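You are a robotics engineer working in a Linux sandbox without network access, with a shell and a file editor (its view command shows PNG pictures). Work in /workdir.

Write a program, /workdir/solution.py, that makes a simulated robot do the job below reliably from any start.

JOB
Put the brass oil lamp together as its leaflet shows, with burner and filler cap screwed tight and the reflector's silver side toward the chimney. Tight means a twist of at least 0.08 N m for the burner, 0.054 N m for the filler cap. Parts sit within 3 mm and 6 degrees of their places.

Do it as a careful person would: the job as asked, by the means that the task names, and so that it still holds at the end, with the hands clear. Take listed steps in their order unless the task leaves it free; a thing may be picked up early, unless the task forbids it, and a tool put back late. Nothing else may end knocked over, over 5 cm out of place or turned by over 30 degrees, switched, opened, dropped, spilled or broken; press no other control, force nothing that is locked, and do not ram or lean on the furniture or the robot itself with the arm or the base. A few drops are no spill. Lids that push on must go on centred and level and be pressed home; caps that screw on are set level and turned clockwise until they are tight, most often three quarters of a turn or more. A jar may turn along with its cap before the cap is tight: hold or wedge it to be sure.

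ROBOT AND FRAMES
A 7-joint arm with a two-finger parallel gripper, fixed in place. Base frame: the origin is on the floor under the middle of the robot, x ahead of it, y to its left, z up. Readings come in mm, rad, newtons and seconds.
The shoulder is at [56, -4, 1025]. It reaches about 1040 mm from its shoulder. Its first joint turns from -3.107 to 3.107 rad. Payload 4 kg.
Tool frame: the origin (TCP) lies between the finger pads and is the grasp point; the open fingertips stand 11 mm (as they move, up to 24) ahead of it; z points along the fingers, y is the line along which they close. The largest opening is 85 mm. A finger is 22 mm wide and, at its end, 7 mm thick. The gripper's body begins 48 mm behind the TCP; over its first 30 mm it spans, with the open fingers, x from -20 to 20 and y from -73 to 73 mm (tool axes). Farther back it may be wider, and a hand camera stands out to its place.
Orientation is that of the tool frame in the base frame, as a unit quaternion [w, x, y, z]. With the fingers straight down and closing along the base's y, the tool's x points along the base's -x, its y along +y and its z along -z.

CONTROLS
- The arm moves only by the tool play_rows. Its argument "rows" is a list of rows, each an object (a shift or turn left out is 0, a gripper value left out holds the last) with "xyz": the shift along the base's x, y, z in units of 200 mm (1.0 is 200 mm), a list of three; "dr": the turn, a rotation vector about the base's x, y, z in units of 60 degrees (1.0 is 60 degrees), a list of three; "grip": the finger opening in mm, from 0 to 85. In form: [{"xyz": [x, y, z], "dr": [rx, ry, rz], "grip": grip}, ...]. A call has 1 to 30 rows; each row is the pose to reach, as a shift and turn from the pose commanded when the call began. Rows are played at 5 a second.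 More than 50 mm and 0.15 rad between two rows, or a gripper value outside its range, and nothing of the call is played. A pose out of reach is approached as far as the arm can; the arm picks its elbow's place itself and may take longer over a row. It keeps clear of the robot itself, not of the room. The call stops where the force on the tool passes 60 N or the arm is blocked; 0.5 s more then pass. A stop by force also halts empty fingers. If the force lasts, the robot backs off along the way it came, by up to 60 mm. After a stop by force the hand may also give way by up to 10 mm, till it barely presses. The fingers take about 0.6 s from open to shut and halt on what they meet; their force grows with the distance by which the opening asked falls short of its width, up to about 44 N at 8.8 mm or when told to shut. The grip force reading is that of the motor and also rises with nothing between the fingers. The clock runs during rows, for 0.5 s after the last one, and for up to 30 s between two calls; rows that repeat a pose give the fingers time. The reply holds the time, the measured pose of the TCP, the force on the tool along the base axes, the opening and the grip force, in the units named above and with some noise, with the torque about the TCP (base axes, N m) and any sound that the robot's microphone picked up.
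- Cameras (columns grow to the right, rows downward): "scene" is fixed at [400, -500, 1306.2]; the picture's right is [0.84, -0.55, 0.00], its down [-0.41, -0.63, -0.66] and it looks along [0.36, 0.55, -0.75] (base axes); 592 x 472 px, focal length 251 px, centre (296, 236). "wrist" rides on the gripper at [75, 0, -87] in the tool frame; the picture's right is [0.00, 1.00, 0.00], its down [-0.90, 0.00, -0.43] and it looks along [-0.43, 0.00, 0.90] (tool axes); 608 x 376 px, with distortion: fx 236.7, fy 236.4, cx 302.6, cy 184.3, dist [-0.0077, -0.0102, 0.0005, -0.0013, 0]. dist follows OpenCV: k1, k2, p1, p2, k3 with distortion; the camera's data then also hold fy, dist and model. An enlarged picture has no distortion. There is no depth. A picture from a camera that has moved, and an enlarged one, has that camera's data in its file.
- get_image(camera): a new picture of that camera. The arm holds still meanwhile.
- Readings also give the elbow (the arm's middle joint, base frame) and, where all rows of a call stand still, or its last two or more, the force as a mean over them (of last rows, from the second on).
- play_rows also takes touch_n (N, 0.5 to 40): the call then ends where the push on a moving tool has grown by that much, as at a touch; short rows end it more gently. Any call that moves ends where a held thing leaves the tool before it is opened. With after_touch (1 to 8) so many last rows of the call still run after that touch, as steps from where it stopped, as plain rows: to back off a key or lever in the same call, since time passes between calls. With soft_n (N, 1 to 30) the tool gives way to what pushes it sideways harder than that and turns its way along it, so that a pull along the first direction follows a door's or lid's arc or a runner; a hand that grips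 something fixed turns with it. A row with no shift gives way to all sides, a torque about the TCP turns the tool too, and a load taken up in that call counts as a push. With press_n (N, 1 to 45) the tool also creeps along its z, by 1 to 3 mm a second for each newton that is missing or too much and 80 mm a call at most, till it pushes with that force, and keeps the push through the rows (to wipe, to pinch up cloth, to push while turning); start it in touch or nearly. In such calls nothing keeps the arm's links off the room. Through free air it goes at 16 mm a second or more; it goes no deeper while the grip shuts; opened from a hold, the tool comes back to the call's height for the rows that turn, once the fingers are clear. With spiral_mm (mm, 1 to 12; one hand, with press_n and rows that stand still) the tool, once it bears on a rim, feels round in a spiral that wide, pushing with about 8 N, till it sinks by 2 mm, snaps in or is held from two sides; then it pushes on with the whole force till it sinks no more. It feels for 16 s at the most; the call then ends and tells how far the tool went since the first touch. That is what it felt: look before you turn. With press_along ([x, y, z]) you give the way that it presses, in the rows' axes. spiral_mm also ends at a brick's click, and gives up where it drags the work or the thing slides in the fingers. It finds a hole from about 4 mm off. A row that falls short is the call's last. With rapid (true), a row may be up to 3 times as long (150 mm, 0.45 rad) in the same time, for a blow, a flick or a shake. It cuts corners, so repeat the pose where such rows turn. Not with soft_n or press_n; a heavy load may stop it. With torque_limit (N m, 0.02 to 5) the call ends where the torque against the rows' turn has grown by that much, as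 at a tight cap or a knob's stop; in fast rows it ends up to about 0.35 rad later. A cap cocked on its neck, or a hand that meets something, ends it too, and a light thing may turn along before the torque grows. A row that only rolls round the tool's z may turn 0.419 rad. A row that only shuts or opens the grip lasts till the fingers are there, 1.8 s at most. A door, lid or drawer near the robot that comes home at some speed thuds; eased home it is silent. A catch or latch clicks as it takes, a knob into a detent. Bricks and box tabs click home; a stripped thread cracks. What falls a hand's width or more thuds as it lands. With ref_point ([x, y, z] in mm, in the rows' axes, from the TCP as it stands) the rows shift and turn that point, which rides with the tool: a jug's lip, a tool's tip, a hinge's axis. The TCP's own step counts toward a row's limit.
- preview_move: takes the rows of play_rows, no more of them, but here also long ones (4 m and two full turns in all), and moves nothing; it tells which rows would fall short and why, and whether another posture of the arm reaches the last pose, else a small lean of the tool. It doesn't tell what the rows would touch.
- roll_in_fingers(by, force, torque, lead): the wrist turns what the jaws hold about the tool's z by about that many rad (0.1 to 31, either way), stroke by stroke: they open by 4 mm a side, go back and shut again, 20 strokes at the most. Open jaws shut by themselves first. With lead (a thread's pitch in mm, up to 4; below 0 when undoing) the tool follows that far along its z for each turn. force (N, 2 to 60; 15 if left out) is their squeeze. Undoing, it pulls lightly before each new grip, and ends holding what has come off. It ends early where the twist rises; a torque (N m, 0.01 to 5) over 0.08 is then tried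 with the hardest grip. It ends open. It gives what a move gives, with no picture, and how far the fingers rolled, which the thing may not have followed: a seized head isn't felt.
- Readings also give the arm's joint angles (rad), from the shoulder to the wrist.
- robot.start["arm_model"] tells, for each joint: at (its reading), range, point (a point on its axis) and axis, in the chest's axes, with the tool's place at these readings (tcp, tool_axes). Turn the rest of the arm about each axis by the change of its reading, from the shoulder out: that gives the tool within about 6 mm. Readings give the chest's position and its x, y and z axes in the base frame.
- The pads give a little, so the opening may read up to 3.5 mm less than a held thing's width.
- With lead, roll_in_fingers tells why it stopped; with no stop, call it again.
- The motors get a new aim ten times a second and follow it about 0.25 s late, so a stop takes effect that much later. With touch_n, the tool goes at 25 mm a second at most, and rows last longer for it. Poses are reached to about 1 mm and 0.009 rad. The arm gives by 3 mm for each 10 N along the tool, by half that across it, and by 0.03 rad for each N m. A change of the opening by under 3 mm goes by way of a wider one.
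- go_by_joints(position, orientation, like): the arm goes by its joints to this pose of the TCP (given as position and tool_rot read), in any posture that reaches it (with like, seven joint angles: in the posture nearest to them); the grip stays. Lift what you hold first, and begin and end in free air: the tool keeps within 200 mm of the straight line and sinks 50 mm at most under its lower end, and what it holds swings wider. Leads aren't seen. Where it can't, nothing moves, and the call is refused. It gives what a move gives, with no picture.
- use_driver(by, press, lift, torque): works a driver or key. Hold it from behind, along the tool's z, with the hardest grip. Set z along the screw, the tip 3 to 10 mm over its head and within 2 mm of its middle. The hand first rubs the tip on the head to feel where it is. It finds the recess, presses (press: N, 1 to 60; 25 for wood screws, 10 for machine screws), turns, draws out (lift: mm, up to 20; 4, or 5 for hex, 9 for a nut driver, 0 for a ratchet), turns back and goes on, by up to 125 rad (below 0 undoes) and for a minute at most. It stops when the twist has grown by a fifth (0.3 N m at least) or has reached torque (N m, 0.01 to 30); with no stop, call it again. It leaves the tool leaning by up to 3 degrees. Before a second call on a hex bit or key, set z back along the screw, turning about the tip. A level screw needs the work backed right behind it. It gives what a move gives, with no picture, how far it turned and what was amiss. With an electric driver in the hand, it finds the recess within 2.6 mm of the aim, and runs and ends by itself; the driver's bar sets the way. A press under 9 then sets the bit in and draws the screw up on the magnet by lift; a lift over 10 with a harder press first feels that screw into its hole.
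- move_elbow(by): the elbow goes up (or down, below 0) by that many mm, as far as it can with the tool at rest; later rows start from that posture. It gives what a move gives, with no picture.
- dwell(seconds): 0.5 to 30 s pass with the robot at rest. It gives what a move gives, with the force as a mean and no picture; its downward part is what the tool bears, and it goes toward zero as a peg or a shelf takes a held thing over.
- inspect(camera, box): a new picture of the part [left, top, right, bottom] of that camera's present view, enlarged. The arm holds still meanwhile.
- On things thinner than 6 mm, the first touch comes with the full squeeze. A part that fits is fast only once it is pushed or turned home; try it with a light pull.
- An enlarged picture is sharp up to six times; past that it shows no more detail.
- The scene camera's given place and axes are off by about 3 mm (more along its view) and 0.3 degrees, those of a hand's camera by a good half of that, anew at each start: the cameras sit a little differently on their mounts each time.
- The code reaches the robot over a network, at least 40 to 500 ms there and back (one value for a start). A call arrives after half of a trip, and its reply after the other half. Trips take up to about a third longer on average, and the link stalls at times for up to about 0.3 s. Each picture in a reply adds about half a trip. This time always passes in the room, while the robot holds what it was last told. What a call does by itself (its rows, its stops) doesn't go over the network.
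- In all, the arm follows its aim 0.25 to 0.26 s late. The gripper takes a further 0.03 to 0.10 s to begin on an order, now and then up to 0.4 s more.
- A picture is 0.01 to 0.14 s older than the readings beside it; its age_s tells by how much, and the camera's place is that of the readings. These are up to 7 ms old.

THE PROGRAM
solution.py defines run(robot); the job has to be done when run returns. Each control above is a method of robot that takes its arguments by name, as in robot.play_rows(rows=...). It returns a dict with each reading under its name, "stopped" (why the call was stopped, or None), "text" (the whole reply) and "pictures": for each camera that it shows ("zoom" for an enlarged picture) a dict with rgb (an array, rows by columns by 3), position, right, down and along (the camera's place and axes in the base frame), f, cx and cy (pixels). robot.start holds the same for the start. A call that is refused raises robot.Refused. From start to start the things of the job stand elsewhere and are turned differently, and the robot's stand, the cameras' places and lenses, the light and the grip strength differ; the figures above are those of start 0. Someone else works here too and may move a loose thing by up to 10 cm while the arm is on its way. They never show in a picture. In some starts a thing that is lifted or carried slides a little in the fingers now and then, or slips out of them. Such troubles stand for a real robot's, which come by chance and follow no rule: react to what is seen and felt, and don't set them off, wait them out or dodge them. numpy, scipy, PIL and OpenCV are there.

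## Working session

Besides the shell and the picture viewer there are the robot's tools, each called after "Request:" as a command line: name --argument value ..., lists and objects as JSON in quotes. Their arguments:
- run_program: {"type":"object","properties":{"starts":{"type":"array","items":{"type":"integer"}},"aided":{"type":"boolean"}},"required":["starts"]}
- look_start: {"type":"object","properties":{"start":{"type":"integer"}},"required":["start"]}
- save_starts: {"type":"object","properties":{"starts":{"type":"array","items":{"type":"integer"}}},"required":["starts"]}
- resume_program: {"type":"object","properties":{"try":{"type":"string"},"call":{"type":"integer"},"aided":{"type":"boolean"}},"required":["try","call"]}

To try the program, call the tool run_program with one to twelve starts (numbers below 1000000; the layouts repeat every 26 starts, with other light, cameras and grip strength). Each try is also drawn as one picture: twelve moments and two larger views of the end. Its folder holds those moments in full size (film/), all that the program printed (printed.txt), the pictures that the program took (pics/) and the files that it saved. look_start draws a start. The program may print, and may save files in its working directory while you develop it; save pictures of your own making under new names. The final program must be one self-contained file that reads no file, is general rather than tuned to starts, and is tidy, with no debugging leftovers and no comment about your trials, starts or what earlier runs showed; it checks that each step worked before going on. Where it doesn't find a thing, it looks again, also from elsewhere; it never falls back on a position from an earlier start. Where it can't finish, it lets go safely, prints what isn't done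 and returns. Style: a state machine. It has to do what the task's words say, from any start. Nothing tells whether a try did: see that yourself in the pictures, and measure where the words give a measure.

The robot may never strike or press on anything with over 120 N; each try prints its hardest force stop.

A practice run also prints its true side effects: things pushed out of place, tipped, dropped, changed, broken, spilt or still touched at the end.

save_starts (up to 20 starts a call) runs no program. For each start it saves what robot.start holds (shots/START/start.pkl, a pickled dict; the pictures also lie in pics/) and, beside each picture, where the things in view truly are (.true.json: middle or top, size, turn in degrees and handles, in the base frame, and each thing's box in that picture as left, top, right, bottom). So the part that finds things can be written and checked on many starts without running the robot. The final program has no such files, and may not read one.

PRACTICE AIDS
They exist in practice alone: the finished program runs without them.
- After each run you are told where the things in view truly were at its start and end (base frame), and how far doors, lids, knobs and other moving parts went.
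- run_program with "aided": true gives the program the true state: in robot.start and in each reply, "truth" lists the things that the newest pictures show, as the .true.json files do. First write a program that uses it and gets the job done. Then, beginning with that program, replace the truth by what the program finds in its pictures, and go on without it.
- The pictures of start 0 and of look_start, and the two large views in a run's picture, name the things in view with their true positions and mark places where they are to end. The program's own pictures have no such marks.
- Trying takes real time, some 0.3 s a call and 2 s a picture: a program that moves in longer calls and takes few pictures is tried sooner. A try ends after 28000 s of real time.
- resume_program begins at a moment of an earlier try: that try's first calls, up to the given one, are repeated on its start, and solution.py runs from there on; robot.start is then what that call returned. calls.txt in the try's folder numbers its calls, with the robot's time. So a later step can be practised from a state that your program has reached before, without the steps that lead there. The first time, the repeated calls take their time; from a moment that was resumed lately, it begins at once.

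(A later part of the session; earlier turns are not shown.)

Request:
run_program --starts '[42,44,46,49,50,52,55,56,60,61,62,63]'

```text
start 42: the program ran to its end; ended at 672 s after 298 calls; force stops 0; side effects: none; picture: runs/039_start42/film.png
truly, at the start (base frame, mm): lamp base middle [683.0, 105.0, 777.0], turned -175.0 degrees; round wick middle [511.0, 179.0, 767.0], turned -87.0 degrees; flame dome middle [535.0, 77.0, 757.0], turned 74.0 degrees; round reflector middle [562.0, 181.0, 803.0], turned -87.0 degrees; glass chimney middle [447.0, -196.0, 822.0], turned 115.0 degrees; filler cap middle [521.0, -359.0, 747.0], turned -87.0 degrees; burner middle [418.0, -65.0, 762.0], turned -48.0 degrees; painted rose tin middle [640.0, -345.0, 751.0], turned 0.0 degrees; brown mailer left inner wall middle [530.0, -444.0, 741.0], turned to -0.0 degrees (shut 90.0, open 0.0); brown mailer left wall top middle [530.0, -470.0, 741.0], turned to -0.0 degrees (shut 90.0, open 0.0); brown mailer left outer wall middle [530.0, -498.0, 741.0], turned to -0.0 degrees (shut 90.0, open 0.0); brown mailer left front ear middle [461.0, -505.0, 741.0], turned to -0.0 degrees (shut 90.0, open 0.0); brown mailer left back ear middle [599.0, -505.0, 741.0], turned to 0.0 degrees (shut 90.0, open 0.0); brown mailer left lid wing middle [670.0, -516.0, 741.0], turned to 0.0 degrees (shut 90.0, open 0.0)
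truly, at the end (base frame, mm): lamp base middle [685.0, 106.0, 777.0], turned -175.0 degrees; round wick middle [684.0, 106.0, 832.0], turned 106.0 degrees; flame dome middle [685.0, 105.0, 844.0], turned 65.0 degrees; round reflector middle [688.0, 65.0, 855.0], turned -175.0 degrees; glass chimney middle [685.0, 105.0, 910.0], turned 134.0 degrees; filler cap middle [723.0, 121.0, 803.0], turned 121.0 degrees; burner middle [685.0, 106.0, 820.0], turned -44.0 degrees; oil lamp leaflet middle [889.0, 22.0, 873.0], turned -91.0 degrees; lamp parts block middle [506.0, 179.0, 751.0], turned -87.0 degrees; blender middle [860.0, 460.0, 975.0], turned 90.0 degrees
truly, parts that move: brown mailer left inner wall turns from 90 (shut) to 0 (open) degrees: -0 at the start, -0 to -0 on the way, -0 at the end; brown mailer left wall top turns from 90 (shut) to 0 (open) degrees: -0 at the start, -0 to -0 on the way, -0 at the end; brown mailer left outer wall turns from 90 (shut) to 0 (open) degrees: -0 at the start, -0 to -0 on the way, -0 at the end; brown mailer left front ear turns from 90 (shut) to 0 (open) degrees: -0 at the start, -0 to -0 on the way, -0 at the end; brown mailer left back ear turns from 90 (shut) to 0 (open) degrees: 0 at the start, 0 to 0 on the way, 0 at the end; brown mailer left lid wing turns from 90 (shut) to 0 (open) degrees: 0 at the start, 0 to 0 on the way, 0 at the end; brown mailer front wall turns from 90 (shut) to 0 (open) degrees: 0 at the start, 0 to 0 on the way, 0 at the end
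SLID chimney [-4. -1.  0.]
The lamp is assembled.
real 1624 s, cpu 134 calls 298

start 44: the program ran to its end; ended at 869 s after 366 calls; force stops 0; side effects: none; picture: runs/039_start44/film.png
truly, at the start (base frame, mm): lamp base middle [674.0, -108.0, 777.0], turned 49.0 degrees; round wick middle [623.0, 79.0, 767.0], turned -85.0 degrees; flame dome middle [720.0, -293.0, 757.0], turned -122.0 degrees; round reflector middle [673.0, 83.0, 803.0], turned -85.0 degrees; glass chimney middle [501.0, -439.0, 822.0], turned 150.0 degrees; filler cap middle [591.0, -313.0, 747.0], turned 105.0 degrees; burner middle [744.0, 58.0, 762.0], turned -75.0 degrees; brown mailer left inner wall middle [580.0, -544.0, 741.0], turned to -0.0 degrees (shut 90.0, open 0.0); brown mailer left front ear middle [511.0, -605.0, 741.0], turned to -0.0 degrees (shut 90.0, open 0.0); brown mailer left wall top middle [580.0, -570.0, 741.0], turned to -0.0 degrees (shut 90.0, open 0.0)
truly, at the end (base frame, mm): lamp base middle [674.0, -109.0, 777.0], turned 49.0 degrees; round wick middle [674.0, -109.0, 832.0], turned 99.0 degrees; flame dome middle [675.0, -110.0, 844.0], turned -102.0 degrees; round reflector middle [643.0, -82.0, 855.0], turned 49.0 degrees; glass chimney middle [675.0, -109.0, 910.0], turned -176.0 degrees; filler cap middle [657.0, -147.0, 803.0], turned -110.0 degrees; burner middle [674.0, -109.0, 820.0], turned -161.0 degrees; oil lamp leaflet middle [935.0, -169.0, 873.0], turned -83.0 degrees; lamp parts block middle [616.0, 79.0, 751.0], turned -85.0 degrees
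truly, parts that move: brown mailer left inner wall turns from 90 (shut) to 0 (open) degrees: -0 at the start, -0 to -0 on the way, -0 at the end; brown mailer left front ear turns from 90 (shut) to 0 (open) degrees: -0 at the start, -0 to -0 on the way, -0 at the end; brown mailer left wall top turns from 90 (shut) to 0 (open) degrees: -0 at the start, -0 to -0 on the way, -0 at the end; brown mailer left outer wall turns from 90 (shut) to 0 (open) degrees: -0 at the start, -0 to -0 on the way, -0 at the end; brown mailer left back ear turns from 90 (shut) to 0 (open) degrees: 0 at the start, 0 to 0 on the way, 0 at the end; brown mailer front wall turns from 90 (shut) to 0 (open) degrees: 0 at the start, 0 to 0 on the way, 0 at the end; brown mailer left lid wing turns from 90 (shut) to 0 (open) degrees: 0 at the start, 0 to 0 on the way, 0 at the end; blender speed dial turns from 0 (shut) to 120 (open) degrees: 0 at the start, 0 to 0 on the way, 0 at the end
TROUBLE LOCATE the cap is not where it was -> SURVEY
The lamp is assembled.
real 1943 s, cpu 180 calls 366

start 46: the program ran to its end; ended at 713 s after 319 calls; force stops 0; side effects: none; picture: runs/039_start46/film.png
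truly, at the start (base frame, mm): lamp base middle [658.0, -99.0, 777.0], turned -130.0 degrees; round wick middle [591.0, 84.0, 767.0], turned -68.0 degrees; flame dome middle [702.0, -241.0, 757.0], turned -128.0 degrees; round reflector middle [638.0, 103.0, 803.0], turned -68.0 degrees; glass chimney middle [507.0, -280.0, 822.0], turned -179.0 degrees; filler cap middle [691.0, -334.0, 747.0], turned -103.0 degrees; burner middle [499.0, 116.0, 762.0], turned 22.0 degrees
truly, at the end (base frame, mm): lamp base middle [659.0, -98.0, 777.0], turned -130.0 degrees; round wick middle [658.0, -98.0, 832.0], turned 71.0 degrees; flame dome middle [658.0, -99.0, 844.0], turned -123.0 degrees; round reflector middle [690.0, -125.0, 855.0], turned -130.0 degrees; glass chimney middle [658.0, -98.0, 910.0], turned -129.0 degrees; filler cap middle [675.0, -60.0, 803.0], turned 81.0 degrees; burner middle [659.0, -98.0, 820.0], turned 12.0 degrees; oil lamp leaflet middle [921.0, -143.0, 873.0], turned -88.0 degrees; lamp parts block middle [587.0, 82.0, 751.0], turned -68.0 degrees
truly, parts that move: brown mailer left inner wall turns from 90 (shut) to 0 (open) degrees: -0 at the start, -0 to -0 on the way, -0 at the end; brown mailer left wall top turns from 90 (shut) to 0 (open) degrees: -0 at the start, -0 to -0 on the way, -0 at the end; brown mailer left outer wall turns from 90 (shut) to 0 (open) degrees: -0 at the start, -0 to -0 on the way, -0 at the end; brown mailer left back ear turns from 90 (shut) to 0 (open) degrees: 0 at the start, 0 to 0 on the way, 0 at the end; brown mailer left front ear turns from 90 (shut) to 0 (open) degrees: -0 at the start, -0 to -0 on the way, -0 at the end; brown mailer left lid wing turns from 90 (shut) to 0 (open) degrees: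 0 at the start, 0 to 0 on the way, 0 at the end; brown mailer front wall turns from 90 (shut) to 0 (open) degrees: 0 at the start, 0 to 0 on the way, 0 at the end; brown mailer back wall turns from 90 (shut) to 0 (open) degrees: -0 at the start, -0 to -0 on the way, -0 at the end
The lamp is assembled.
real 1716 s, cpu 138 calls 319

start 49: the program ran to its end; ended at 958 s after 358 calls; force stops 0; side effects: none; picture: runs/039_start49/film.png
truly, at the start (base frame, mm): lamp base middle [588.0, -58.0, 777.0], turned 10.0 degrees; round wick middle [615.0, 104.0, 767.0], turned -67.0 degrees; flame dome middle [428.0, -249.0, 757.0], turned -13.0 degrees; round reflector middle [661.0, 124.0, 803.0], turned -67.0 degrees; glass chimney middle [445.0, -27.0, 822.0], turned -61.0 degrees; filler cap middle [686.0, -164.0, 747.0], turned -43.0 degrees; burner middle [469.0, -144.0, 762.0], turned -162.0 degrees; lamp parts block middle [610.0, 102.0, 751.0], turned -67.0 degrees
truly, at the end (base frame, mm): lamp base middle [589.0, -58.0, 777.0], turned 10.0 degrees; round wick middle [589.0, -58.0, 832.0], turned 61.0 degrees; flame dome middle [588.0, -58.0, 844.0], turned 23.0 degrees; round reflector middle [582.0, -17.0, 855.0], turned 10.0 degrees; glass chimney middle [587.0, -58.0, 910.0], turned -91.0 degrees; filler cap middle [551.0, -76.0, 803.0], turned 42.0 degrees; burner middle [589.0, -58.0, 820.0], turned 88.0 degrees; lamp parts block middle [609.0, 101.0, 751.0], turned -67.0 degrees; oil lamp leaflet middle [891.0, -75.0, 873.0], turned -89.0 degrees
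truly, parts that move: brown mailer left inner wall turns from 90 (shut) to 0 (open) degrees: -0 at the start, -0 to -0 on the way, -0 at the end; brown mailer left wall top turns from 90 (shut) to 0 (open) degrees: -0 at the start, -0 to -0 on the way, -0 at the end; brown mailer left back ear turns from 90 (shut) to 0 (open) degrees: 0 at the start, 0 to 0 on the way, 0 at the end; brown mailer left outer wall turns from 90 (shut) to 0 (open) degrees: -0 at the start, -0 to -0 on the way, -0 at the end; brown mailer left lid wing turns from 90 (shut) to 0 (open) degrees: 0 at the start, 0 to 0 on the way, 0 at the end; brown mailer left front ear turns from 90 (shut) to 0 (open) degrees: -0 at the start, -0 to -0 on the way, -0 at the end; brown mailer back wall turns from 90 (shut) to 0 (open) degrees: -0 at the start, -0 to -0 on the way, -0 at the end; brown mailer front wall turns from 90 (shut) to 0 (open) degrees: 0 at the start, 0 to 0 on the way, 0 at the end
SLID burner [ 3. -0. -2.]
RECOVER dome the dome slipped out of the fingers
The lamp is assembled.
real 2049 s, cpu 197 calls 358

start 50: the program ran to its end; ended at 697 s after 286 calls; force stops 0; side effects: none; picture: runs/039_start50/film.png
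truly, at the start (base frame, mm): lamp base middle [642.0, -140.0, 777.0], turned 99.0 degrees; round wick middle [571.0, 102.0, 767.0], turned -88.0 degrees; flame dome middle [637.0, -30.0, 757.0], turned -150.0 degrees; round reflector middle [622.0, 104.0, 803.0], turned -88.0 degrees; glass chimney middle [502.0, -368.0, 822.0], turned 150.0 degrees; filler cap middle [599.0, -298.0, 747.0], turned 70.0 degrees; burner middle [482.0, -228.0, 762.0], turned -154.0 degrees; lamp parts block middle [566.0, 101.0, 751.0], turned -88.0 degrees; oil lamp leaflet middle [892.0, -106.0, 873.0], turned -87.0 degrees
truly, at the end (base frame, mm): lamp base middle [642.0, -140.0, 777.0], turned 99.0 degrees; round wick middle [643.0, -140.0, 832.0], turned 101.0 degrees; flame dome middle [642.0, -140.0, 844.0], turned -96.0 degrees; round reflector middle [602.0, -146.0, 855.0], turned 99.0 degrees; glass chimney middle [642.0, -140.0, 910.0], turned -172.0 degrees; filler cap middle [660.0, -178.0, 803.0], turned -146.0 degrees; burner middle [642.0, -140.0, 820.0], turned -176.0 degrees; oil lamp leaflet middle [892.0, -106.0, 873.0], turned -87.0 degrees; lamp parts block middle [566.0, 101.0, 751.0], turned -88.0 degrees; painted rose tin middle [690.0, -395.0, 751.0], turned 0.0 degrees
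truly, parts that move: brown mailer left inner wall turns from 90 (shut) to 0 (open) degrees: -0 at the start, -0 to -0 on the way, -0 at the end; brown mailer left wall top turns from 90 (shut) to 0 (open) degrees: -0 at the start, -0 to -0 on the way, -0 at the end; brown mailer left outer wall turns from 90 (shut) to 0 (open) degrees: -0 at the start, -0 to -0 on the way, -0 at the end; brown mailer left back ear turns from 90 (shut) to 0 (open) degrees: 0 at the start, 0 to 0 on the way, 0 at the end; brown mailer left front ear turns from 90 (shut) to 0 (open) degrees: -0 at the start, -0 to -0 on the way, -0 at the end; brown mailer left lid wing turns from 90 (shut) to 0 (open) degrees: 0 at the start, 0 to 0 on the way, 0 at the end; brown mailer front wall turns from 90 (shut) to 0 (open) degrees: 0 at the start, 0 to 0 on the way, 0 at the end
The lamp is assembled.
real 1687 s, cpu 139 calls 286

start 52: the program ran to its end; ended at 991 s after 402 calls; force stops 0; side effects: none; picture: runs/039_start52/film.png
truly, at the start (base frame, mm): lamp base middle [659.0, -172.0, 777.0], turned -73.0 degrees; round wick middle [630.0, 27.0, 767.0], turned -94.0 degrees; flame dome middle [583.0, -472.0, 757.0], turned 56.0 degrees; round reflector middle [680.0, 23.0, 803.0], turned -94.0 degrees; glass chimney middle [641.0, -304.0, 822.0], turned -102.0 degrees; filler cap middle [661.0, -369.0, 747.0], turned -9.0 degrees; burner middle [565.0, 31.0, 775.0], turned -94.0 degrees
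truly, at the end (base frame, mm): lamp base middle [660.0, -172.0, 777.0], turned -75.0 degrees; round wick middle [659.0, -172.0, 832.0], turned 87.0 degrees; flame dome middle [593.0, -431.0, 758.0], turned -37.0 degrees; round reflector middle [680.0, 23.0, 803.0], turned -94.0 degrees; glass chimney middle [641.0, -304.0, 822.0], turned -102.0 degrees; filler cap middle [637.0, -136.0, 803.0], turned 152.0 degrees; burner middle [660.0, -172.0, 820.0], turned -158.0 degrees; painted rose tin middle [740.0, -495.0, 751.0], turned 0.0 degrees; brown mailer left inner wall middle [630.0, -594.0, 741.0], turned to -0.0 degrees (shut 90.0, open 0.0); brown mailer left wall top middle [630.0, -620.0, 741.0], turned to -0.0 degrees (shut 90.0, open 0.0); brown mailer left front ear middle [561.0, -655.0, 741.0], turned to -0.0 degrees (shut 90.0, open 0.0)
truly, parts that move: brown mailer left inner wall turns from 90 (shut) to 0 (open) degrees: -0 at the start, -0 to -0 on the way, -0 at the end; brown mailer left wall top turns from 90 (shut) to 0 (open) degrees: -0 at the start, -0 to -0 on the way, -0 at the end; brown mailer left front ear turns from 90 (shut) to 0 (open) degrees: -0 at the start, -0 to -0 on the way, -0 at the end; brown mailer left outer wall turns from 90 (shut) to 0 (open) degrees: -0 at the start, -0 to -0 on the way, -0 at the end; brown mailer left back ear turns from 90 (shut) to 0 (open) degrees: 0 at the start, 0 to 0 on the way, 0 at the end; brown mailer left lid wing turns from 90 (shut) to 0 (open) degrees: 0 at the start, 0 to 0 on the way, 0 at the end; brown mailer front wall turns from 90 (shut) to 0 (open) degrees: 0 at the start, 0 to 0 on the way, 0 at the end
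TROUBLE PICK the dome moved as the hand came down -> LOCATE
TROUBLE PICK the dome moved as the hand came down -> LOCATE
TROUBLE CARRY the seat of the dome can't be reached -> PUT_BACK
TROUBLE CARRY the seat of the dome can't be reached -> PUT_BACK
RECOVER dome there is no clear way
RECOVER dome there is no clear way
Not done: dome, reflector, chimney (there is no clear way).
real 2072 s, cpu 255 calls 402

start 55: the program ran to its end; ended at 697 s after 282 calls; force stops 0; side effects: none; picture: runs/039_start55/film.png
truly, at the start (base frame, mm): lamp base middle [708.0, -51.0, 777.0], turned -89.0 degrees; round wick middle [579.0, 90.0, 767.0], turned -101.0 degrees; flame dome middle [589.0, -12.0, 757.0], turned 73.0 degrees; round reflector middle [628.0, 81.0, 803.0], turned -101.0 degrees; glass chimney middle [666.0, -221.0, 822.0], turned -124.0 degrees; filler cap middle [666.0, -335.0, 747.0], turned 112.0 degrees; burner middle [731.0, 67.0, 762.0], turned -95.0 degrees; lamp parts block middle [574.0, 91.0, 751.0], turned -101.0 degrees
truly, at the end (base frame, mm): lamp base middle [708.0, -51.0, 777.0], turned -89.0 degrees; round wick middle [579.0, 90.0, 767.0], turned -101.0 degrees; flame dome middle [589.0, -12.0, 757.0], turned 73.0 degrees; round reflector middle [628.0, 81.0, 803.0], turned -101.0 degrees; glass chimney middle [666.0, -221.0, 822.0], turned -124.0 degrees; filler cap middle [627.0, -362.0, 747.0], turned 132.0 degrees; burner middle [731.0, 67.0, 762.0], turned -95.0 degrees; painted rose tin middle [690.0, -395.0, 751.0], turned 0.0 degrees; brown mailer left inner wall middle [580.0, -494.0, 741.0], turned to -0.0 degrees (shut 90.0, open 0.0); brown mailer left wall top middle [580.0, -520.0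, 741.0], turned to -0.0 degrees (shut 90.0, open 0.0); brown mailer left outer wall middle [580.0, -548.0, 741.0], turned to -0.0 degrees (shut 90.0, open 0.0); brown mailer left front ear middle [511.0, -555.0, 741.0], turned to -0.0 degrees (shut 90.0, open 0.0); brown mailer left back ear middle [649.0, -556.0, 741.0], turned to 0.0 degrees (shut 90.0, open 0.0)
truly, parts that move: brown mailer left inner wall turns from 90 (shut) to 0 (open) degrees: -0 at the start, -0 to -0 on the way, -0 at the end; brown mailer left wall top turns from 90 (shut) to 0 (open) degrees: -0 at the start, -0 to -0 on the way, -0 at the end; brown mailer left outer wall turns from 90 (shut) to 0 (open) degrees: -0 at the start, -0 to -0 on the way, -0 at the end; brown mailer left back ear turns from 90 (shut) to 0 (open) degrees: 0 at the start, 0 to 0 on the way, 0 at the end; brown mailer left front ear turns from 90 (shut) to 0 (open) degrees: -0 at the start, -0 to -0 on the way, -0 at the end; brown mailer left lid wing turns from 90 (shut) to 0 (open) degrees: 0 at the start, 0 to 0 on the way, 0 at the end; brown mailer back wall turns from 90 (shut) to 0 (open) degrees: -0 at the start, -0 to -0 on the way, -0 at the end; brown mailer lid turns from 90 (shut) to 0 (open) degrees: -0 at the start, -0 to -0 on the way, -0 at the end
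RECOVER cap the cap slipped out of the fingers
TROUBLE PICK the cap moved as the hand came down -> LOCATE
TROUBLE PICK the cap moved as the hand came down -> LOCATE
TROUBLE LOCATE the cap is not where it was -> SURVEY
TROUBLE LOCATE the cap is not where it was -> SURVEY
Not done: cap, burner, wick, dome, reflector, chimney (the cap is not where it was).
real 1667 s, cpu 350 calls 282

start 56: the program ran to its end; ended at 1261 s after 533 calls; force stops 0; side effects: none; picture: runs/039_start56/film.png
truly, at the start (base frame, mm): lamp base middle [678.0, -66.0, 777.0], turned 12.0 degrees; round wick middle [610.0, 118.0, 767.0], turned -68.0 degrees; flame dome middle [563.0, -25.0, 757.0], turned 86.0 degrees; round reflector middle [657.0, 137.0, 803.0], turned -68.0 degrees; glass chimney middle [593.0, -203.0, 822.0], turned -132.0 degrees; filler cap middle [480.0, -344.0, 747.0], turned 77.0 degrees; burner middle [493.0, -175.0, 762.0], turned 89.0 degrees; lamp parts block middle [605.0, 116.0, 751.0], turned -68.0 degrees
truly, at the end (base frame, mm): lamp base middle [679.0, -66.0, 777.0], turned 8.0 degrees; round wick middle [679.0, -66.0, 832.0], turned 59.0 degrees; flame dome middle [678.0, -67.0, 844.0], turned 137.0 degrees; round reflector middle [674.0, -26.0, 855.0], turned 8.0 degrees; glass chimney middle [678.0, -67.0, 910.0], turned -140.0 degrees; filler cap middle [641.0, -84.0, 803.0], turned 173.0 degrees; burner middle [679.0, -66.0, 820.0], turned 53.0 degrees; oil lamp leaflet middle [894.0, -114.0, 873.0], turned -82.0 degrees; lamp parts block middle [601.0, 115.0, 751.0], turned -69.0 degrees; painted rose tin middle [690.0, -345.0, 751.0], turned 0.0 degrees
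truly, parts that move: brown mailer left inner wall turns from 90 (shut) to 0 (open) degrees: -0 at the start, -0 to -0 on the way, -0 at the end; brown mailer left wall top turns from 90 (shut) to 0 (open) degrees: -0 at the start, -0 to -0 on the way, -0 at the end; brown mailer left outer wall turns from 90 (shut) to 0 (open) degrees: -0 at the start, -0 to -0 on the way, -0 at the end; brown mailer left back ear turns from 90 (shut) to 0 (open) degrees: 0 at the start, 0 to 0 on the way, 0 at the end; brown mailer left front ear turns from 90 (shut) to 0 (open) degrees: -0 at the start, -0 to -0 on the way, -0 at the end; brown mailer left lid wing turns from 90 (shut) to 0 (open) degrees: 0 at the start, 0 to 0 on the way, 0 at the end; brown mailer front wall turns from 90 (shut) to 0 (open) degrees: 0 at the start, 0 to 0 on the way, 0 at the end; brown mailer back wall turns from 90 (shut) to 0 (open) degrees: -0 at the start, -0 to -0 on the way, -0 at the end
TROUBLE PICK the dome moved as the hand came down -> LOCATE
RECOVER dome the fingers shut to 0 mm on the dome
TROUBLE CARRY the seat of the dome can't be reached -> PUT_BACK
TROUBLE CARRY the seat of the dome can't be reached -> PUT_BACK
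RECOVER dome the fingers shut to 0 mm on the dome
TROUBLE PICK the dome moved as the hand came down -> LOCATE
The lamp is assembled.
real 7355 s, cpu 4609 calls 533

start 60: the program ran to its end; ended at 856 s after 325 calls; force stops 0; side effects: none; picture: runs/039_start60/film.png
truly, at the start (base frame, mm): lamp base middle [683.0, -118.0, 777.0], turned -121.0 degrees; round wick middle [619.0, 73.0, 767.0], turned -83.0 degrees; flame dome middle [655.0, -300.0, 757.0], turned 118.0 degrees; round reflector middle [669.0, 79.0, 803.0], turned -83.0 degrees; glass chimney middle [746.0, -338.0, 822.0], turned -147.0 degrees; filler cap middle [538.0, -41.0, 747.0], turned 67.0 degrees; burner middle [525.0, -185.0, 762.0], turned -94.0 degrees
truly, at the end (base frame, mm): lamp base middle [684.0, -118.0, 777.0], turned -122.0 degrees; round wick middle [685.0, -118.0, 832.0], turned 96.0 degrees; flame dome middle [684.0, -116.0, 844.0], turned 176.0 degrees; round reflector middle [719.0, -139.0, 855.0], turned -122.0 degrees; glass chimney middle [685.0, -117.0, 910.0], turned -118.0 degrees; filler cap middle [695.0, -77.0, 803.0], turned -171.0 degrees; burner middle [684.0, -118.0, 820.0], turned -155.0 degrees; lamp parts block middle [614.0, 73.0, 751.0], turned -83.0 degrees; oil lamp leaflet middle [950.0, -146.0, 873.0], turned -86.0 degrees
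truly, parts that move: brown mailer left inner wall turns from 90 (shut) to 0 (open) degrees: -0 at the start, -0 to -0 on the way, -0 at the end; brown mailer left wall top turns from 90 (shut) to 0 (open) degrees: -0 at the start, -0 to -0 on the way, -0 at the end; brown mailer left outer wall turns from 90 (shut) to 0 (open) degrees: -0 at the start, -0 to -0 on the way, -0 at the end; brown mailer left front ear turns from 90 (shut) to 0 (open) degrees: -0 at the start, -0 to -0 on the way, -0 at the end; brown mailer left back ear turns from 90 (shut) to 0 (open) degrees: 0 at the start, 0 to 0 on the way, 0 at the end; brown mailer front wall turns from 90 (shut) to 0 (open) degrees: 0 at the start, 0 to 0 on the way, 0 at the end; brown mailer left lid wing turns from 90 (shut) to 0 (open) degrees: 0 at the start, 0 to 0 on the way, 0 at the end; brown mailer lid turns from 90 (shut) to 0 (open) degrees: -0 at the start, -0 to -0 on the way, -0 at the end
TROUBLE PICK the cap moved as the hand came down -> LOCATE
TROUBLE LOCATE the cap is not where it was -> SURVEY
The lamp is assembled.
real 1851 s, cpu 183 calls 325

start 61: the program ran to its end; ended at 799 s after 330 calls; force stops 0; side effects: none; picture: runs/039_start61/film.png
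truly, at the start (base frame, mm): lamp base middle [745.0, -89.0, 777.0], turned -112.0 degrees; round wick middle [664.0, 174.0, 767.0], turned -88.0 degrees; flame dome middle [700.0, 62.0, 757.0], turned -121.0 degrees; round reflector middle [714.0, 176.0, 803.0], turned -88.0 degrees; glass chimney middle [572.0, -108.0, 822.0], turned -2.0 degrees; filler cap middle [593.0, -336.0, 747.0], turned -30.0 degrees; burner middle [565.0, 55.0, 762.0], turned 120.0 degrees
truly, at the end (base frame, mm): lamp base middle [700.0, -83.0, 777.0], turned -115.0 degrees; round wick middle [700.0, -83.0, 832.0], turned 97.0 degrees; flame dome middle [699.0, -84.0, 844.0], turned -146.0 degrees; round reflector middle [737.0, -100.0, 855.0], turned -115.0 degrees; glass chimney middle [700.0, -83.0, 910.0], turned 48.0 degrees; filler cap middle [706.0, -42.0, 803.0], turned 125.0 degrees; burner middle [700.0, -83.0, 820.0], turned 50.0 degrees; oil lamp leaflet middle [968.0, -9.0, 873.0], turned -97.0 degrees; lamp parts block middle [656.0, 173.0, 751.0], turned -88.0 degrees; painted rose tin middle [740.0, -345.0, 751.0], turned 0.0 degrees
truly, parts that move: brown mailer left inner wall turns from 90 (shut) to 0 (open) degrees: -0 at the start, -0 to -0 on the way, -0 at the end; brown mailer left wall top turns from 90 (shut) to 0 (open) degrees: -0 at the start, -0 to -0 on the way, -0 at the end; brown mailer left outer wall turns from 90 (shut) to 0 (open) degrees: -0 at the start, -0 to -0 on the way, -0 at the end; brown mailer left front ear turns from 90 (shut) to 0 (open) degrees: -0 at the start, -0 to -0 on the way, -0 at the end; brown mailer left back ear turns from 90 (shut) to 0 (open) degrees: 0 at the start, 0 to 0 on the way, 0 at the end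; brown mailer left lid wing turns from 90 (shut) to 0 (open) degrees: 0 at the start, 0 to 0 on the way, 0 at the end; brown mailer front wall turns from 90 (shut) to 0 (open) degrees: 0 at the start, 0 to 0 on the way, 0 at the end
DRAWN [700. -83. 740.]
SLID reflector [-2.  2. 14.]
The lamp is assembled.
real 1798 s, cpu 144 calls 330

start 62: the program ran to its end; ended at 770 s after 338 calls; force stops 0; side effects: none; picture: runs/039_start62/film.png
truly, at the start (base frame, mm): lamp base middle [734.0, 0.0, 777.0], turned -84.0 degrees; round wick middle [660.0, 125.0, 767.0], turned -88.0 degrees; flame dome middle [720.0, -130.0, 757.0], turned -63.0 degrees; round reflector middle [710.0, 127.0, 803.0], turned -88.0 degrees; glass chimney middle [627.0, -136.0, 822.0], turned 161.0 degrees; filler cap middle [754.0, -228.0, 747.0], turned -64.0 degrees; burner middle [782.0, 159.0, 762.0], turned -87.0 degrees; lamp parts block middle [655.0, 125.0, 751.0], turned -88.0 degrees
truly, at the end (base frame, mm): lamp base middle [697.0, 0.0, 777.0], turned -88.0 degrees; round wick middle [697.0, 0.0, 832.0], turned 105.0 degrees; flame dome middle [696.0, 0.0, 844.0], turned -38.0 degrees; round reflector middle [738.0, 1.0, 855.0], turned -88.0 degrees; glass chimney middle [696.0, 0.0, 910.0], turned 115.0 degrees; filler cap middle [684.0, 39.0, 803.0], turned -106.0 degrees; burner middle [697.0, 0.0, 820.0], turned 18.0 degrees; lamp parts block middle [654.0, 125.0, 751.0], turned -88.0 degrees; oil lamp leaflet middle [971.0, -28.0, 873.0], turned -93.0 degrees
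truly, parts that move: brown mailer left inner wall turns from 90 (shut) to 0 (open) degrees: -0 at the start, -0 to -0 on the way, -0 at the end; brown mailer left wall top turns from 90 (shut) to 0 (open) degrees: -0 at the start, -0 to -0 on the way, -0 at the end; brown mailer left front ear turns from 90 (shut) to 0 (open) degrees: -0 at the start, -0 to -0 on the way, -0 at the end; brown mailer left outer wall turns from 90 (shut) to 0 (open) degrees: -0 at the start, -0 to -0 on the way, -0 at the end; brown mailer left back ear turns from 90 (shut) to 0 (open) degrees: 0 at the start, 0 to 0 on the way, 0 at the end; brown mailer front wall turns from 90 (shut) to 0 (open) degrees: 0 at the start, 0 to 0 on the way, 0 at the end; brown mailer left lid wing turns from 90 (shut) to 0 (open) degrees: 0 at the start, 0 to 0 on the way, 0 at the end
SLID dome [ 0. -0. -5.]
RECOVER dome the dome did not go in
DRAWN [697.  -0. 740.]
The lamp is assembled.
real 1782 s, cpu 147 calls 338

start 63: the program ran to its end; ended at 668 s after 312 calls; force stops 0; side effects: none; picture: runs/039_start63/film.png
truly, at the start (base frame, mm): lamp base middle [712.0, -85.0, 777.0], turned -148.0 degrees; round wick middle [611.0, 114.0, 767.0], turned -93.0 degrees; flame dome middle [564.0, -161.0, 757.0], turned 83.0 degrees; round reflector middle [661.0, 111.0, 803.0], turned -93.0 degrees; glass chimney middle [575.0, -404.0, 822.0], turned -91.0 degrees; filler cap middle [519.0, 34.0, 747.0], turned -18.0 degrees; burner middle [501.0, -28.0, 762.0], turned -8.0 degrees
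truly, at the end (base frame, mm): lamp base middle [714.0, -85.0, 777.0], turned -150.0 degrees; round wick middle [714.0, -85.0, 832.0], turned 87.0 degrees; flame dome middle [714.0, -85.0, 844.0], turned 84.0 degrees; round reflector middle [735.0, -120.0, 855.0], turned -150.0 degrees; glass chimney middle [713.0, -85.0, 910.0], turned -46.0 degrees; filler cap middle [742.0, -54.0, 803.0], turned 19.0 degrees; burner middle [714.0, -85.0, 820.0], turned -113.0 degrees; oil lamp leaflet middle [942.0, -91.0, 873.0], turned -80.0 degrees; lamp parts block middle [605.0, 115.0, 751.0], turned -94.0 degrees
truly, parts that move: brown mailer left inner wall turns from 90 (shut) to 0 (open) degrees: -0 at the start, -0 to -0 on the way, -0 at the end; brown mailer left wall top turns from 90 (shut) to 0 (open) degrees: -0 at the start, -0 to -0 on the way, -0 at the end; brown mailer left outer wall turns from 90 (shut) to 0 (open) degrees: -0 at the start, -0 to -0 on the way, -0 at the end; brown mailer left back ear turns from 90 (shut) to 0 (open) degrees: 0 at the start, 0 to 0 on the way, 0 at the end; brown mailer left front ear turns from 90 (shut) to 0 (open) degrees: -0 at the start, -0 to -0 on the way, -0 at the end; brown mailer left lid wing turns from 90 (shut) to 0 (open) degrees: 0 at the start, 0 to 0 on the way, 0 at the end; brown mailer front wall turns from 90 (shut) to 0 (open) degrees: 0 at the start, 0 to 0 on the way, 0 at the end
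SLID reflector [-1. -1. 23.]
The lamp is assembled.
real 1699 s, cpu 140 calls 312
```

```bash
cd /workdir; grep -n "^##" runs/039_start52/log.txt | sed -n '/LOCATE dome/,$p' | cut -c1-130 | head -90; grep "^## find dome" runs/039_start52/log.txt | head -2
```

```text
317:## STATE LOCATE dome @216
323:## check dome True 0.55 [ 584.4 -458.1  758.6] d [ 6.1 -1.1  0. ] yaw -86.8 tilt 90.0 
324:## grasp [0. 0.]
325:## STATE LOCATE dome @221
329:## check dome True 0.51 [ 583.4 -458.3  758.6] d [-0.9 -0.2 -0. ] yaw -81.7 tilt 89.8 
330:## grasp [0. 0.]
331:## STATE PICK dome @224
336:## check dome True 0.47 [ 582.4 -462.2  758.5] d [-1.  -3.9 -0.1] yaw -82.3 tilt 90.0 
338:## TROUBLE PICK the dome moved as the hand came down -> LOCATE
339:## STATE LOCATE dome @229
344:## check dome True 0.53 [ 583.1 -458.5  758.6] d [0.6 3.7 0.1] yaw -82.2 tilt 89.1 
345:## grasp [0. 0.]
346:## STATE PICK dome @233
352:## check dome True 0.47 [ 582.6 -462.6  758.5] d [-0.5 -4.1 -0.1] yaw -84.2 tilt 88.6 
354:## TROUBLE PICK the dome moved as the hand came down -> LOCATE
355:## STATE LOCATE dome @239
360:## check dome True 0.53 [ 582.7 -459.2  758.5] d [ 0.1  3.3 -0. ] yaw -81.7 tilt 86.8 
361:## grasp [0. 0.]
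362:## STATE PICK dome @243
368:## check dome True 0.49 [ 582.8 -463.1  758.5] d [ 0.2 -3.9  0. ] yaw -86.3 tilt 86.6 
370:## TROUBLE PICK the dome moved as the hand came down -> LOCATE
371:## STATE LOCATE dome @249
376:## check dome True 0.50 [ 582.2 -458.5  758.6] d [-0.6  4.6  0. ] yaw -81.3 tilt 85.4 
377:## grasp [0. 0.]
378:## STATE PICK dome @253
383:## check dome True 0.51 [ 584.2 -462.3  758.6] d [ 1.9 -3.8  0. ] yaw -86.9 tilt 84.9 
385:## TROUBLE PICK the dome moved as the hand came down -> LOCATE
386:## STATE LOCATE dome @258
391:## check dome True 0.54 [ 583.2 -458.7  758.6] d [-0.9  3.6 -0. ] yaw -84.6 tilt 83.5 
392:## grasp [0. 0.]
393:## STATE PICK dome @262
397:## check dome True 0.48 [ 583.  -461.8  758.6] d [-0.2 -3.1 -0. ] yaw -92.9 tilt 83.1 
399:## TROUBLE PICK the dome moved as the hand came down -> LOCATE
400:## STATE LOCATE dome @266
405:## check dome True 0.63 [ 583.3 -459.4  758.6] d [0.3 2.4 0. ] yaw -93.2 tilt 83.9 
406:## grasp [0. 0.]
407:## STATE PICK dome @270
411:## check dome True 0.51 [ 581.3 -461.9  758.5] d [-2.  -2.5 -0.1] yaw -92.7 tilt 84.8 
413:## TROUBLE PICK the dome moved as the hand came down -> LOCATE
414:## STATE LOCATE dome @274
419:## check dome True 0.63 [ 582.9 -458.9  758.5] d [ 1.6  3.1 -0. ] yaw -90.8 tilt 84.8 
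420:## grasp [0. 0.]
421:## STATE PICK dome @278
427:## check dome True 0.48 [ 581.4 -461.6  758.4] d [-1.5 -2.7 -0.1] yaw -92.4 tilt 85.8 
429:## TROUBLE PICK the dome moved as the hand came down -> LOCATE
430:## STATE LOCATE dome @284
435:## check dome True 0.55 [ 582.  -459.5  758.4] d [0.5 2.1 0. ] yaw -94.0 tilt 86.1 
436:## grasp [0. 0.]
437:## STATE PICK dome @288
441:## check dome True 0.51 [ 581.9 -462.9  758.3] d [-0.1 -3.4 -0.1] yaw -93.3 tilt 87.5 
443:## TROUBLE PICK the dome moved as the hand came down -> LOCATE
444:## STATE LOCATE dome @292
449:## check dome True 0.56 [ 582.2 -459.   758.3] d [ 0.3  3.9 -0. ] yaw -93.3 tilt 87.4 
450:## grasp [0. 0.]
451:## STATE PICK dome @296
458:## check dome True 0.50 [ 582.1 -462.8  758.2] d [-0.2 -3.8 -0.1] yaw -92.7 tilt 88.4 
460:## TROUBLE PICK the dome moved as the hand came down -> LOCATE
461:## STATE LOCATE dome @303
466:## check dome True 0.55 [ 585.4 -459.1  758.2] d [ 3.3  3.7 -0. ] yaw -95.3 tilt 87.2 
467:## grasp [0. 0.]
468:## STATE PICK dome @307
474:## check dome True 0.50 [ 582.5 -463.1  758.2] d [-2.8 -4.  -0. ] yaw -92.9 tilt 87.2 
476:## TROUBLE PICK the dome moved as the hand came down -> LOCATE
477:## STATE LOCATE dome @313
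482:## check dome True 0.59 [ 583.8 -458.5  758.2] d [ 1.3  4.6 -0. ] yaw -90.7 tilt 87.0 
483:## grasp [0. 0.]
484:## STATE PICK dome @317
490:## check dome True 0.49 [ 583.  -461.1  758.1] d [-0.8 -2.6 -0.1] yaw -91.5 tilt 87.6 
492:## load None -0.13
495:## STATE CARRY dome @325
496:## TROUBLE CARRY the seat of the dome can't be reached -> PUT_BACK
497:## STATE PUT_BACK dome @325
509:## STATE SURVEY dome @336
535:## find base True 0.78 [ 659.4 -171.6  740. ] yaw -74 tilt 0 
536:## find block True 0.87 [625.2  27.4 740. ] yaw 87 tilt 0 
537:## find reflector True 0.76 [683.9  24.  745. ] yaw -94 tilt 1 
538:## find chimney True 0.72 [ 641. -304.  740.] yaw -0 tilt 0 
539:## find dome True 0.70 [ 552.  -430.6  774. ] yaw -0 tilt 180 
540:## cpu 66
541:## STATE NEXT dome @361
542:## STATE LOCATE dome @361
548:## check dome True 0.86 [ 554.6 -435.4  774. ] d [ 2.6 -4.8  0. ] yaw -0.0 tilt 180.0 
549:## grasp [285.  45.]
550:## STATE PICK dome @366
555:## check dome True 0.86 [ 555.  -435.2  774. ] d [0.4 0.2 0. ] yaw -0.0 tilt 180.0 
557:## load None 0.09
560:## STATE CARRY dome @373
561:## TROUBLE CARRY the seat of the dome can't be reached -> PUT_BACK
562:## STATE PUT_BACK dome @373
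572:## STATE SURVEY dome @382
## find dome True 0.69 [ 580.8 -458.8  758.5] yaw -85 tilt 89 
## find dome True 0.71 [ 578.2 -457.   758.5] yaw -86 tilt 91 
```

```bash
cd /workdir; grep "^##" runs/039_start55/log.txt | sed -n '/LOCATE cap/,$p' | grep -v "find \(base\|block\|refl\|burn\|wick\|chim\|dome\)" | cut -c1-130 | head -70
```

```text
## STATE LOCATE cap @33
## check cap True 0.74 [ 666.5 -335.1  740. ] d [ 1.2 -0.1  0. ] yaw -0.0 tilt 0.0 
## grasp [300.   0.]
## STATE PICK cap @38
## check cap True 0.70 [ 666.4 -335.   740. ] d [-0.1  0.2  0. ] yaw -0.0 tilt 0.0 
## load None 0.05
## STATE CARRY cap @46
## RECOVER cap the cap slipped out of the fingers
## STATE RECOVER cap @47
## STATE SURVEY cap @49
## find cap True 0.92 [ 627.9 -362.9  740. ] yaw -0 tilt 0 
## cpu 37
## STATE NEXT cap @72
## STATE LOCATE cap @72
## check cap True 0.57 [ 628.7 -362.9  740. ] d [ 0.8 -0.   0. ] yaw -0.0 tilt 0.0 
## grasp [315.   0.]
## STATE PICK cap @77
## check cap True 0.59 [ 626.6 -360.1  740. ] d [-2.1  2.8  0. ] yaw -0.0 tilt 0.0 
## TROUBLE PICK the cap moved as the hand came down -> LOCATE
## STATE LOCATE cap @86
## check cap True 0.55 [ 628.5 -362.9  740. ] d [ 1.9 -2.8  0. ] yaw -0.0 tilt 0.0 
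## grasp [315.   0.]
## STATE PICK cap @90
## check cap True 0.57 [ 624.7 -362.7  740. ] d [-3.8  0.2  0. ] yaw -0.0 tilt 0.0 
## TROUBLE PICK the cap moved as the hand came down -> LOCATE
## STATE LOCATE cap @97
## check cap True 0.53 [ 628.8 -361.7  740. ] d [4.1 0.9 0. ] yaw -0.0 tilt 0.0 
## grasp [330.   0.]
## STATE PICK cap @101
## check cap True 0.57 [ 626.  -360.7  740. ] d [-2.8  1.   0. ] yaw -0.0 tilt 0.0 
## TROUBLE PICK the cap moved as the hand came down -> LOCATE
## STATE LOCATE cap @108
## check cap False 0.54 [ 626.  -360.7  740. ] d [0. 0. 0.] yaw -0.0 tilt 0.0 
## TROUBLE LOCATE the cap is not where it was -> SURVEY
## grasp [315.   0.]
## STATE SURVEY cap @112
## find cap True 0.92 [ 627.6 -362.   740. ] yaw -0 tilt 0 
## cpu 43
## STATE NEXT cap @132
## STATE LOCATE cap @132
## check cap False 0.35 [ 627.6 -362.   740. ] d [0. 0. 0.] yaw -0.0 tilt 0.0 
## TROUBLE LOCATE the cap is not where it was -> SURVEY
## grasp [330.   0.]
## STATE SURVEY cap @137
## find cap True 0.90 [ 628.1 -362.8  740. ] yaw -0 tilt 0 
## cpu 39
## STATE NEXT cap @157
## STATE LOCATE cap @157
## check cap True 0.54 [ 628.7 -361.7  740. ] d [0.6 1.1 0. ] yaw -0.0 tilt 0.0 
## grasp [330.   0.]
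## STATE PICK cap @162
## check cap True 0.66 [ 625.7 -363.7  740. ] d [-3. -2.  0.] yaw -0.0 tilt 0.0 
## TROUBLE PICK the cap moved as the hand came down -> LOCATE
## STATE LOCATE cap @168
## check cap False 0.56 [ 625.7 -363.7  740. ] d [0. 0. 0.] yaw -0.0 tilt 0.0 
## TROUBLE LOCATE the cap is not where it was -> SURVEY
## grasp [330.   0.]
## STATE SURVEY cap @172
## find cap True 0.91 [ 628.  -363.3  740. ] yaw -0 tilt 0 
## cpu 40
## STATE NEXT cap @196
## STATE LOCATE cap @196
## check cap True 0.54 [ 628.8 -361.3  740. ] d [0.8 2.  0. ] yaw -0.0 tilt 0.0 
## grasp [330.   0.]
## STATE PICK cap @201
## check cap True 0.63 [ 625.9 -360.3  740. ] d [-2.9  1.   0. ] yaw -0.0 tilt 0.0 
## TROUBLE PICK the cap moved as the hand came down -> LOCATE
## STATE LOCATE cap @207
## check cap False 0.55 [ 625.9 -360.3  740. ] d [0. 0. 0.] yaw -0.0 tilt 0.0 
## TROUBLE LOCATE the cap is not where it was -> SURVEY
```

```bash
cd /workdir;  grep "^## find dome" runs/039_start56/log.txt | head -2; grep "^##" runs/039_start56/log.txt | sed -n '/LOCATE dome/,/LOCATE refl/p' | grep -v "find \(base\|block\|refl\|burn\|wick\|chim\|cap\)" | cut -c1-130 | head -90
```

```text
## find dome True 0.52 [561.2 -25.8 740. ] yaw -0 tilt 0 
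## find dome False
## STATE LOCATE dome @231
## check dome True 0.78 [558.7 -21.7 774. ] d [-3.   8.2  0. ] yaw -0.0 tilt 180.0 
## grasp [300.  45.]
## STATE LOCATE dome @236
## check dome True 0.78 [558.5 -21.6 774. ] d [-0.2  0.1  0. ] yaw -0.0 tilt 180.0 
## grasp [300.  45.]
## STATE PICK dome @239
## check dome True 0.77 [561.6 -22.6 774. ] d [ 3.1 -1.   0. ] yaw -0.0 tilt 180.0 
## TROUBLE PICK the dome moved as the hand came down -> LOCATE
## STATE LOCATE dome @243
## check dome True 0.79 [560.5 -20.2 774. ] d [-1.1  2.4  0. ] yaw -0.0 tilt 180.0 
## grasp [300.  45.]
## STATE PICK dome @247
## check dome True 0.76 [560.6 -21.  774. ] d [ 0.1 -0.9  0. ] yaw -0.0 tilt 180.0 
## load None -0.03
## RECOVER dome the fingers shut to 0 mm on the dome
## STATE RECOVER dome @252
## STATE SURVEY dome @254
## find dome True 0.59 [569.2 -41.3 774. ] yaw -0 tilt 180 
## cpu 636
## STATE NEXT dome @275
## STATE LOCATE dome @275
## check dome True 0.74 [568.2 -41.4 774. ] d [-1.  -0.2  0. ] yaw -0.0 tilt 180.0 
## grasp [45. 45.]
## STATE PICK dome @281
## check dome True 0.69 [569.2 -42.3 774. ] d [ 1.  -0.9  0. ] yaw -0.0 tilt 180.0 
## load None 0.05
## STATE CARRY dome @289
## TROUBLE CARRY the seat of the dome can't be reached -> PUT_BACK
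## STATE PUT_BACK dome @289
## STATE SURVEY dome @295
## find dome True 0.59 [ 533.4 -117.6  758.5] yaw 69 tilt 90 
## cpu 792
## STATE NEXT dome @317
## STATE LOCATE dome @317
## check dome True 0.73 [ 535.3 -114.9  758.5] d [1.8 2.7 0. ] yaw 76.5 tilt 89.7 
## grasp [180.  32.]
## STATE PICK dome @323
## check dome True 0.70 [ 538.2 -115.4  759.1] d [ 2.9 -0.5  0.6] yaw 78.8 tilt 89.0 
## load None 0.20
## STATE CARRY dome @330
## TROUBLE CARRY the seat of the dome can't be reached -> PUT_BACK
## STATE PUT_BACK dome @330
## STATE SURVEY dome @338
## find dome True 0.59 [ 535.5 -102.7  774. ] yaw -0 tilt 180 
## cpu 809
## STATE NEXT dome @360
## STATE LOCATE dome @360
## check dome True 0.78 [ 534.4 -101.9  774. ] d [-1.2  0.8  0. ] yaw -0.0 tilt 180.0 
## grasp [45. 45.]
## STATE PICK dome @366
## check dome True 0.73 [ 534.8 -103.6  774. ] d [ 0.4 -1.7  0. ] yaw -0.0 tilt 180.0 
## load None -0.07
## RECOVER dome the fingers shut to 0 mm on the dome
## STATE RECOVER dome @373
## STATE SURVEY dome @375
## find dome True 0.62 [550.7 -83.5 774. ] yaw -0 tilt 180 
## cpu 755
## STATE NEXT dome @396
## STATE LOCATE dome @396
## check dome True 0.79 [550.8 -80.6 774. ] d [0.  2.9 0. ] yaw -0.0 tilt 180.0 
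## grasp [300.  45.]
## STATE PICK dome @402
## check dome True 0.74 [551.5 -81.5 774. ] d [ 0.8 -0.8  0. ] yaw -0.0 tilt 180.0 
## load None -0.11
## RECOVER dome the fingers shut to 0 mm on the dome
## STATE RECOVER dome @408
## STATE SURVEY dome @410
## find dome True 0.60 [ 569.4 -122.4  740. ] yaw -0 tilt 0 
## cpu 671
## STATE NEXT dome @431
## STATE LOCATE dome @431
## check dome True 0.58 [ 568.3 -121.4  740. ] d [-1.1  1.   0. ] yaw -0.0 tilt 0.0 
## grasp [75.  0.]
## STATE PICK dome @436
## check dome True 0.53 [ 569.3 -125.1  740. ] d [ 1.  -3.7  0. ] yaw -0.0 tilt 0.0 
## TROUBLE PICK the dome moved as the hand came down -> LOCATE
## STATE LOCATE dome @442
## check dome True 0.56 [ 568.2 -121.2  740. ] d [-1.1  3.9  0. ] yaw -0.0 tilt 0.0 
## grasp [75.  0.]
## STATE PICK dome @447
## check dome True 0.62 [ 569.3 -123.7  740. ] d [ 1.1 -2.5  0. ] yaw -0.0 tilt 0.0 
## load None -0.06
## STATE CARRY dome @455
## check base True 0.75 [679.1 -66.3 740. ] d [1.  0.2 0. ] yaw 7.5 tilt 0.0 
## held dome 0.68 [0.7, 0.58] d [ 2.1 -0.1 -0. ] tilt 0.0 
## STATE INSERT dome @460
## short 0.1
## STATE RELEASE dome @463
## STATE VERIFY dome @465
```

```bash
cd /workdir; cat dev/d6.py | head -30; cat dev/viz.py; ls runs/039_start56/pics | head -5; ls runs/039_start56/pics | wc -l
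```

```text
from vis import *
import pickle
def start_mount(run):
    d=json.load(open(f'{run}/pics/000_wrist.json')); s=int(run.split('start')[1])%26
    return d
def setup(run):
    fs=frames(run); f=fs[0]
    # stated mount from the first picture
    t=tool_of(f); M=inv(t)@pose(f['position'],Rotation.from_matrix(np.c_[f['right'],f['down'],f['along']]).as_matrix())
    return fs,M
if __name__=='__main__':
  for run in sys.argv[1:]:
    fs,M0=setup(run); print(run,fs[8]['quat'],fs[8]['right'],fs[8]['tcp'],fs[8]['position'])
    for use,zs in (('GAUGE',9),('GAUGE SURVEY',9),('GAUGE',0),('GAUGE SURVEY',0)):
        M=M0.copy(); B=tpose(fs[8]['truth'],'base'); ps=[P(f,M) for f in fs[:12] if f['tag'].split()[0] in use]
        for r in (4,1.5): B=fit(SHAPES['base'],B,ps,[3,3,zs,0,0,.05],spacing=2,reach=r,mount_slack=[2,2,3,.004,.004,.004])
        print(' ',use,B[:3,3],M[:3,3],turn_of(NOM[:3,:3].T@M[:3,:3])/DEG,end=' ')
        V=[f for f in fs if f['tag'].startswith('VERIFY')][:4]
        for k in range(0,len(V),2):
            name=V[k]['tag'].split()[1]; vs=[P(f,M) for f in V[k:k+2]]; b=shifted(tpose(V[k]['truth'],'base'),[0,0,B[2,3]-740]); scr=[(b@pose(SEAT[name])@o,h) for o,h in SOLIDS[name]]
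            for r in (2.5,1): b=fit(SHAPES['base'],b,[v.past(scr) for v in vs],[2,2,2,0,0,.05],spacing=2,reach=r)
            F=b@pose(SEAT[name]); F=fit(SHAPES[name],F,[v.past([(b@o,h) for o,h in SOLIDS['base']]) for v in vs],[1,1,2,0,0,0],spacing=SPACING[name]/2,reach=2)
            print(f'| {name} bz{b[2,3]-B[2,3]:.2f}',(inv(b@pose(SEAT[name]))@F)[:3,3],end=' ')
        print()
    ims=[draw(v,[('base',b),(name,F)],1.5) for v in vs]; cat(ims,f'/tmp/{run[-1]}.png',2)
import numpy as np, json, cv2
from PIL import Image
def load(n):
    d=json.load(open(n+'.json')); d={k:(np.array(v) if isinstance(v,list) and k!='truth' else v) for k,v in d.items()}
    d['rgb']=np.array(Image.open(n+'.png').convert('RGB')); return d
def proj(d,P):
    v=np.asarray(P,float)-d['position']; z=v@d['along']; x=v@d['right']/z; y=v@d['down']/z
    if 'dist' in d:
        k1,k2,p1,p2,k3=d['dist']; r2=x*x+y*y; g=1+k1*r2+k2*r2*r2
        x,y=x*g+2*p1*x*y+p2*(r2+2*x*x),y*g+p1*(r2+2*y*y)+2*p2*x*y
    return np.stack([d['cx']+d['f']*x,d['cy']+d.get('fy',d['f'])*y],-1)
def plane(d,o,u,v,ur,vr,s,grid=5,gain=1.3):
    U=np.arange(ur[0],ur[1],1/s); V=np.arange(vr[1],vr[0],-1/s)
    P=np.array(o,float)+U[None,:,None]*np.array(u)+V[:,None,None]*np.array(v)
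    q=proj(d,P).astype(np.float32)-0.5
    im=cv2.remap(d['rgb'],q[...,0],q[...,1],cv2.INTER_CUBIC); im=np.clip(im*float(gain),0,255).astype(np.uint8)
    ov=im.copy()
    for a in range(int(np.ceil(ur[0]/grid))*grid,int(ur[1]),grid):
        x=int(round((a-ur[0])*s)); cv2.line(ov,(x,0),(x,im.shape[0]),(0,255,255),1)
    for a in range(int(np.ceil(vr[0]/grid))*grid,int(vr[1]),grid):
        y=int(round((vr[1]-a)*s)); cv2.line(ov,(0,y),(im.shape[1],y),(0,255,255),1)
    im=cv2.addWeighted(im,.75,ov,.25,0)
    for a in range(int(np.ceil(ur[0]/grid/2))*grid*2,int(ur[1]),grid*2): cv2.putText(im,str(a),(int((a-ur[0])*s)-6,12),0,.4,(255,255,255),1)
    for a in range(int(np.ceil(vr[0]/grid/2))*grid*2,int(vr[1]),grid*2): cv2.putText(im,str(a),(0,int((vr[1]-a)*s)+4),0,.4,(255,255,255),1)
    return im
def side(n,c,ur,vr,s,grid=5):
    d=load(n); v=np.array(c[:2])-d['position'][:2]; v/=np.linalg.norm(v)
    return plane(d,c,[v[1],-v[0],0],[0,0,1],ur,vr,s,grid)
def cat(ims,out,cols=3):
    h=max(i.shape[0] for i in ims); w=max(i.shape[1] for i in ims); rows=(len(ims)+cols-1)//cols
    M=np.zeros((h*rows,w*cols,3),np.uint8)
    for k,i in enumerate(ims): M[k//cols*h:k//cols*h+i.shape[0],k%cols*w:k%cols*w+i.shape[1]]=i
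    Image.fromarray(M).save(out)
000_scene.json
000_scene.png
000_wrist.json
000_wrist.png
004_zoom.json
250
```

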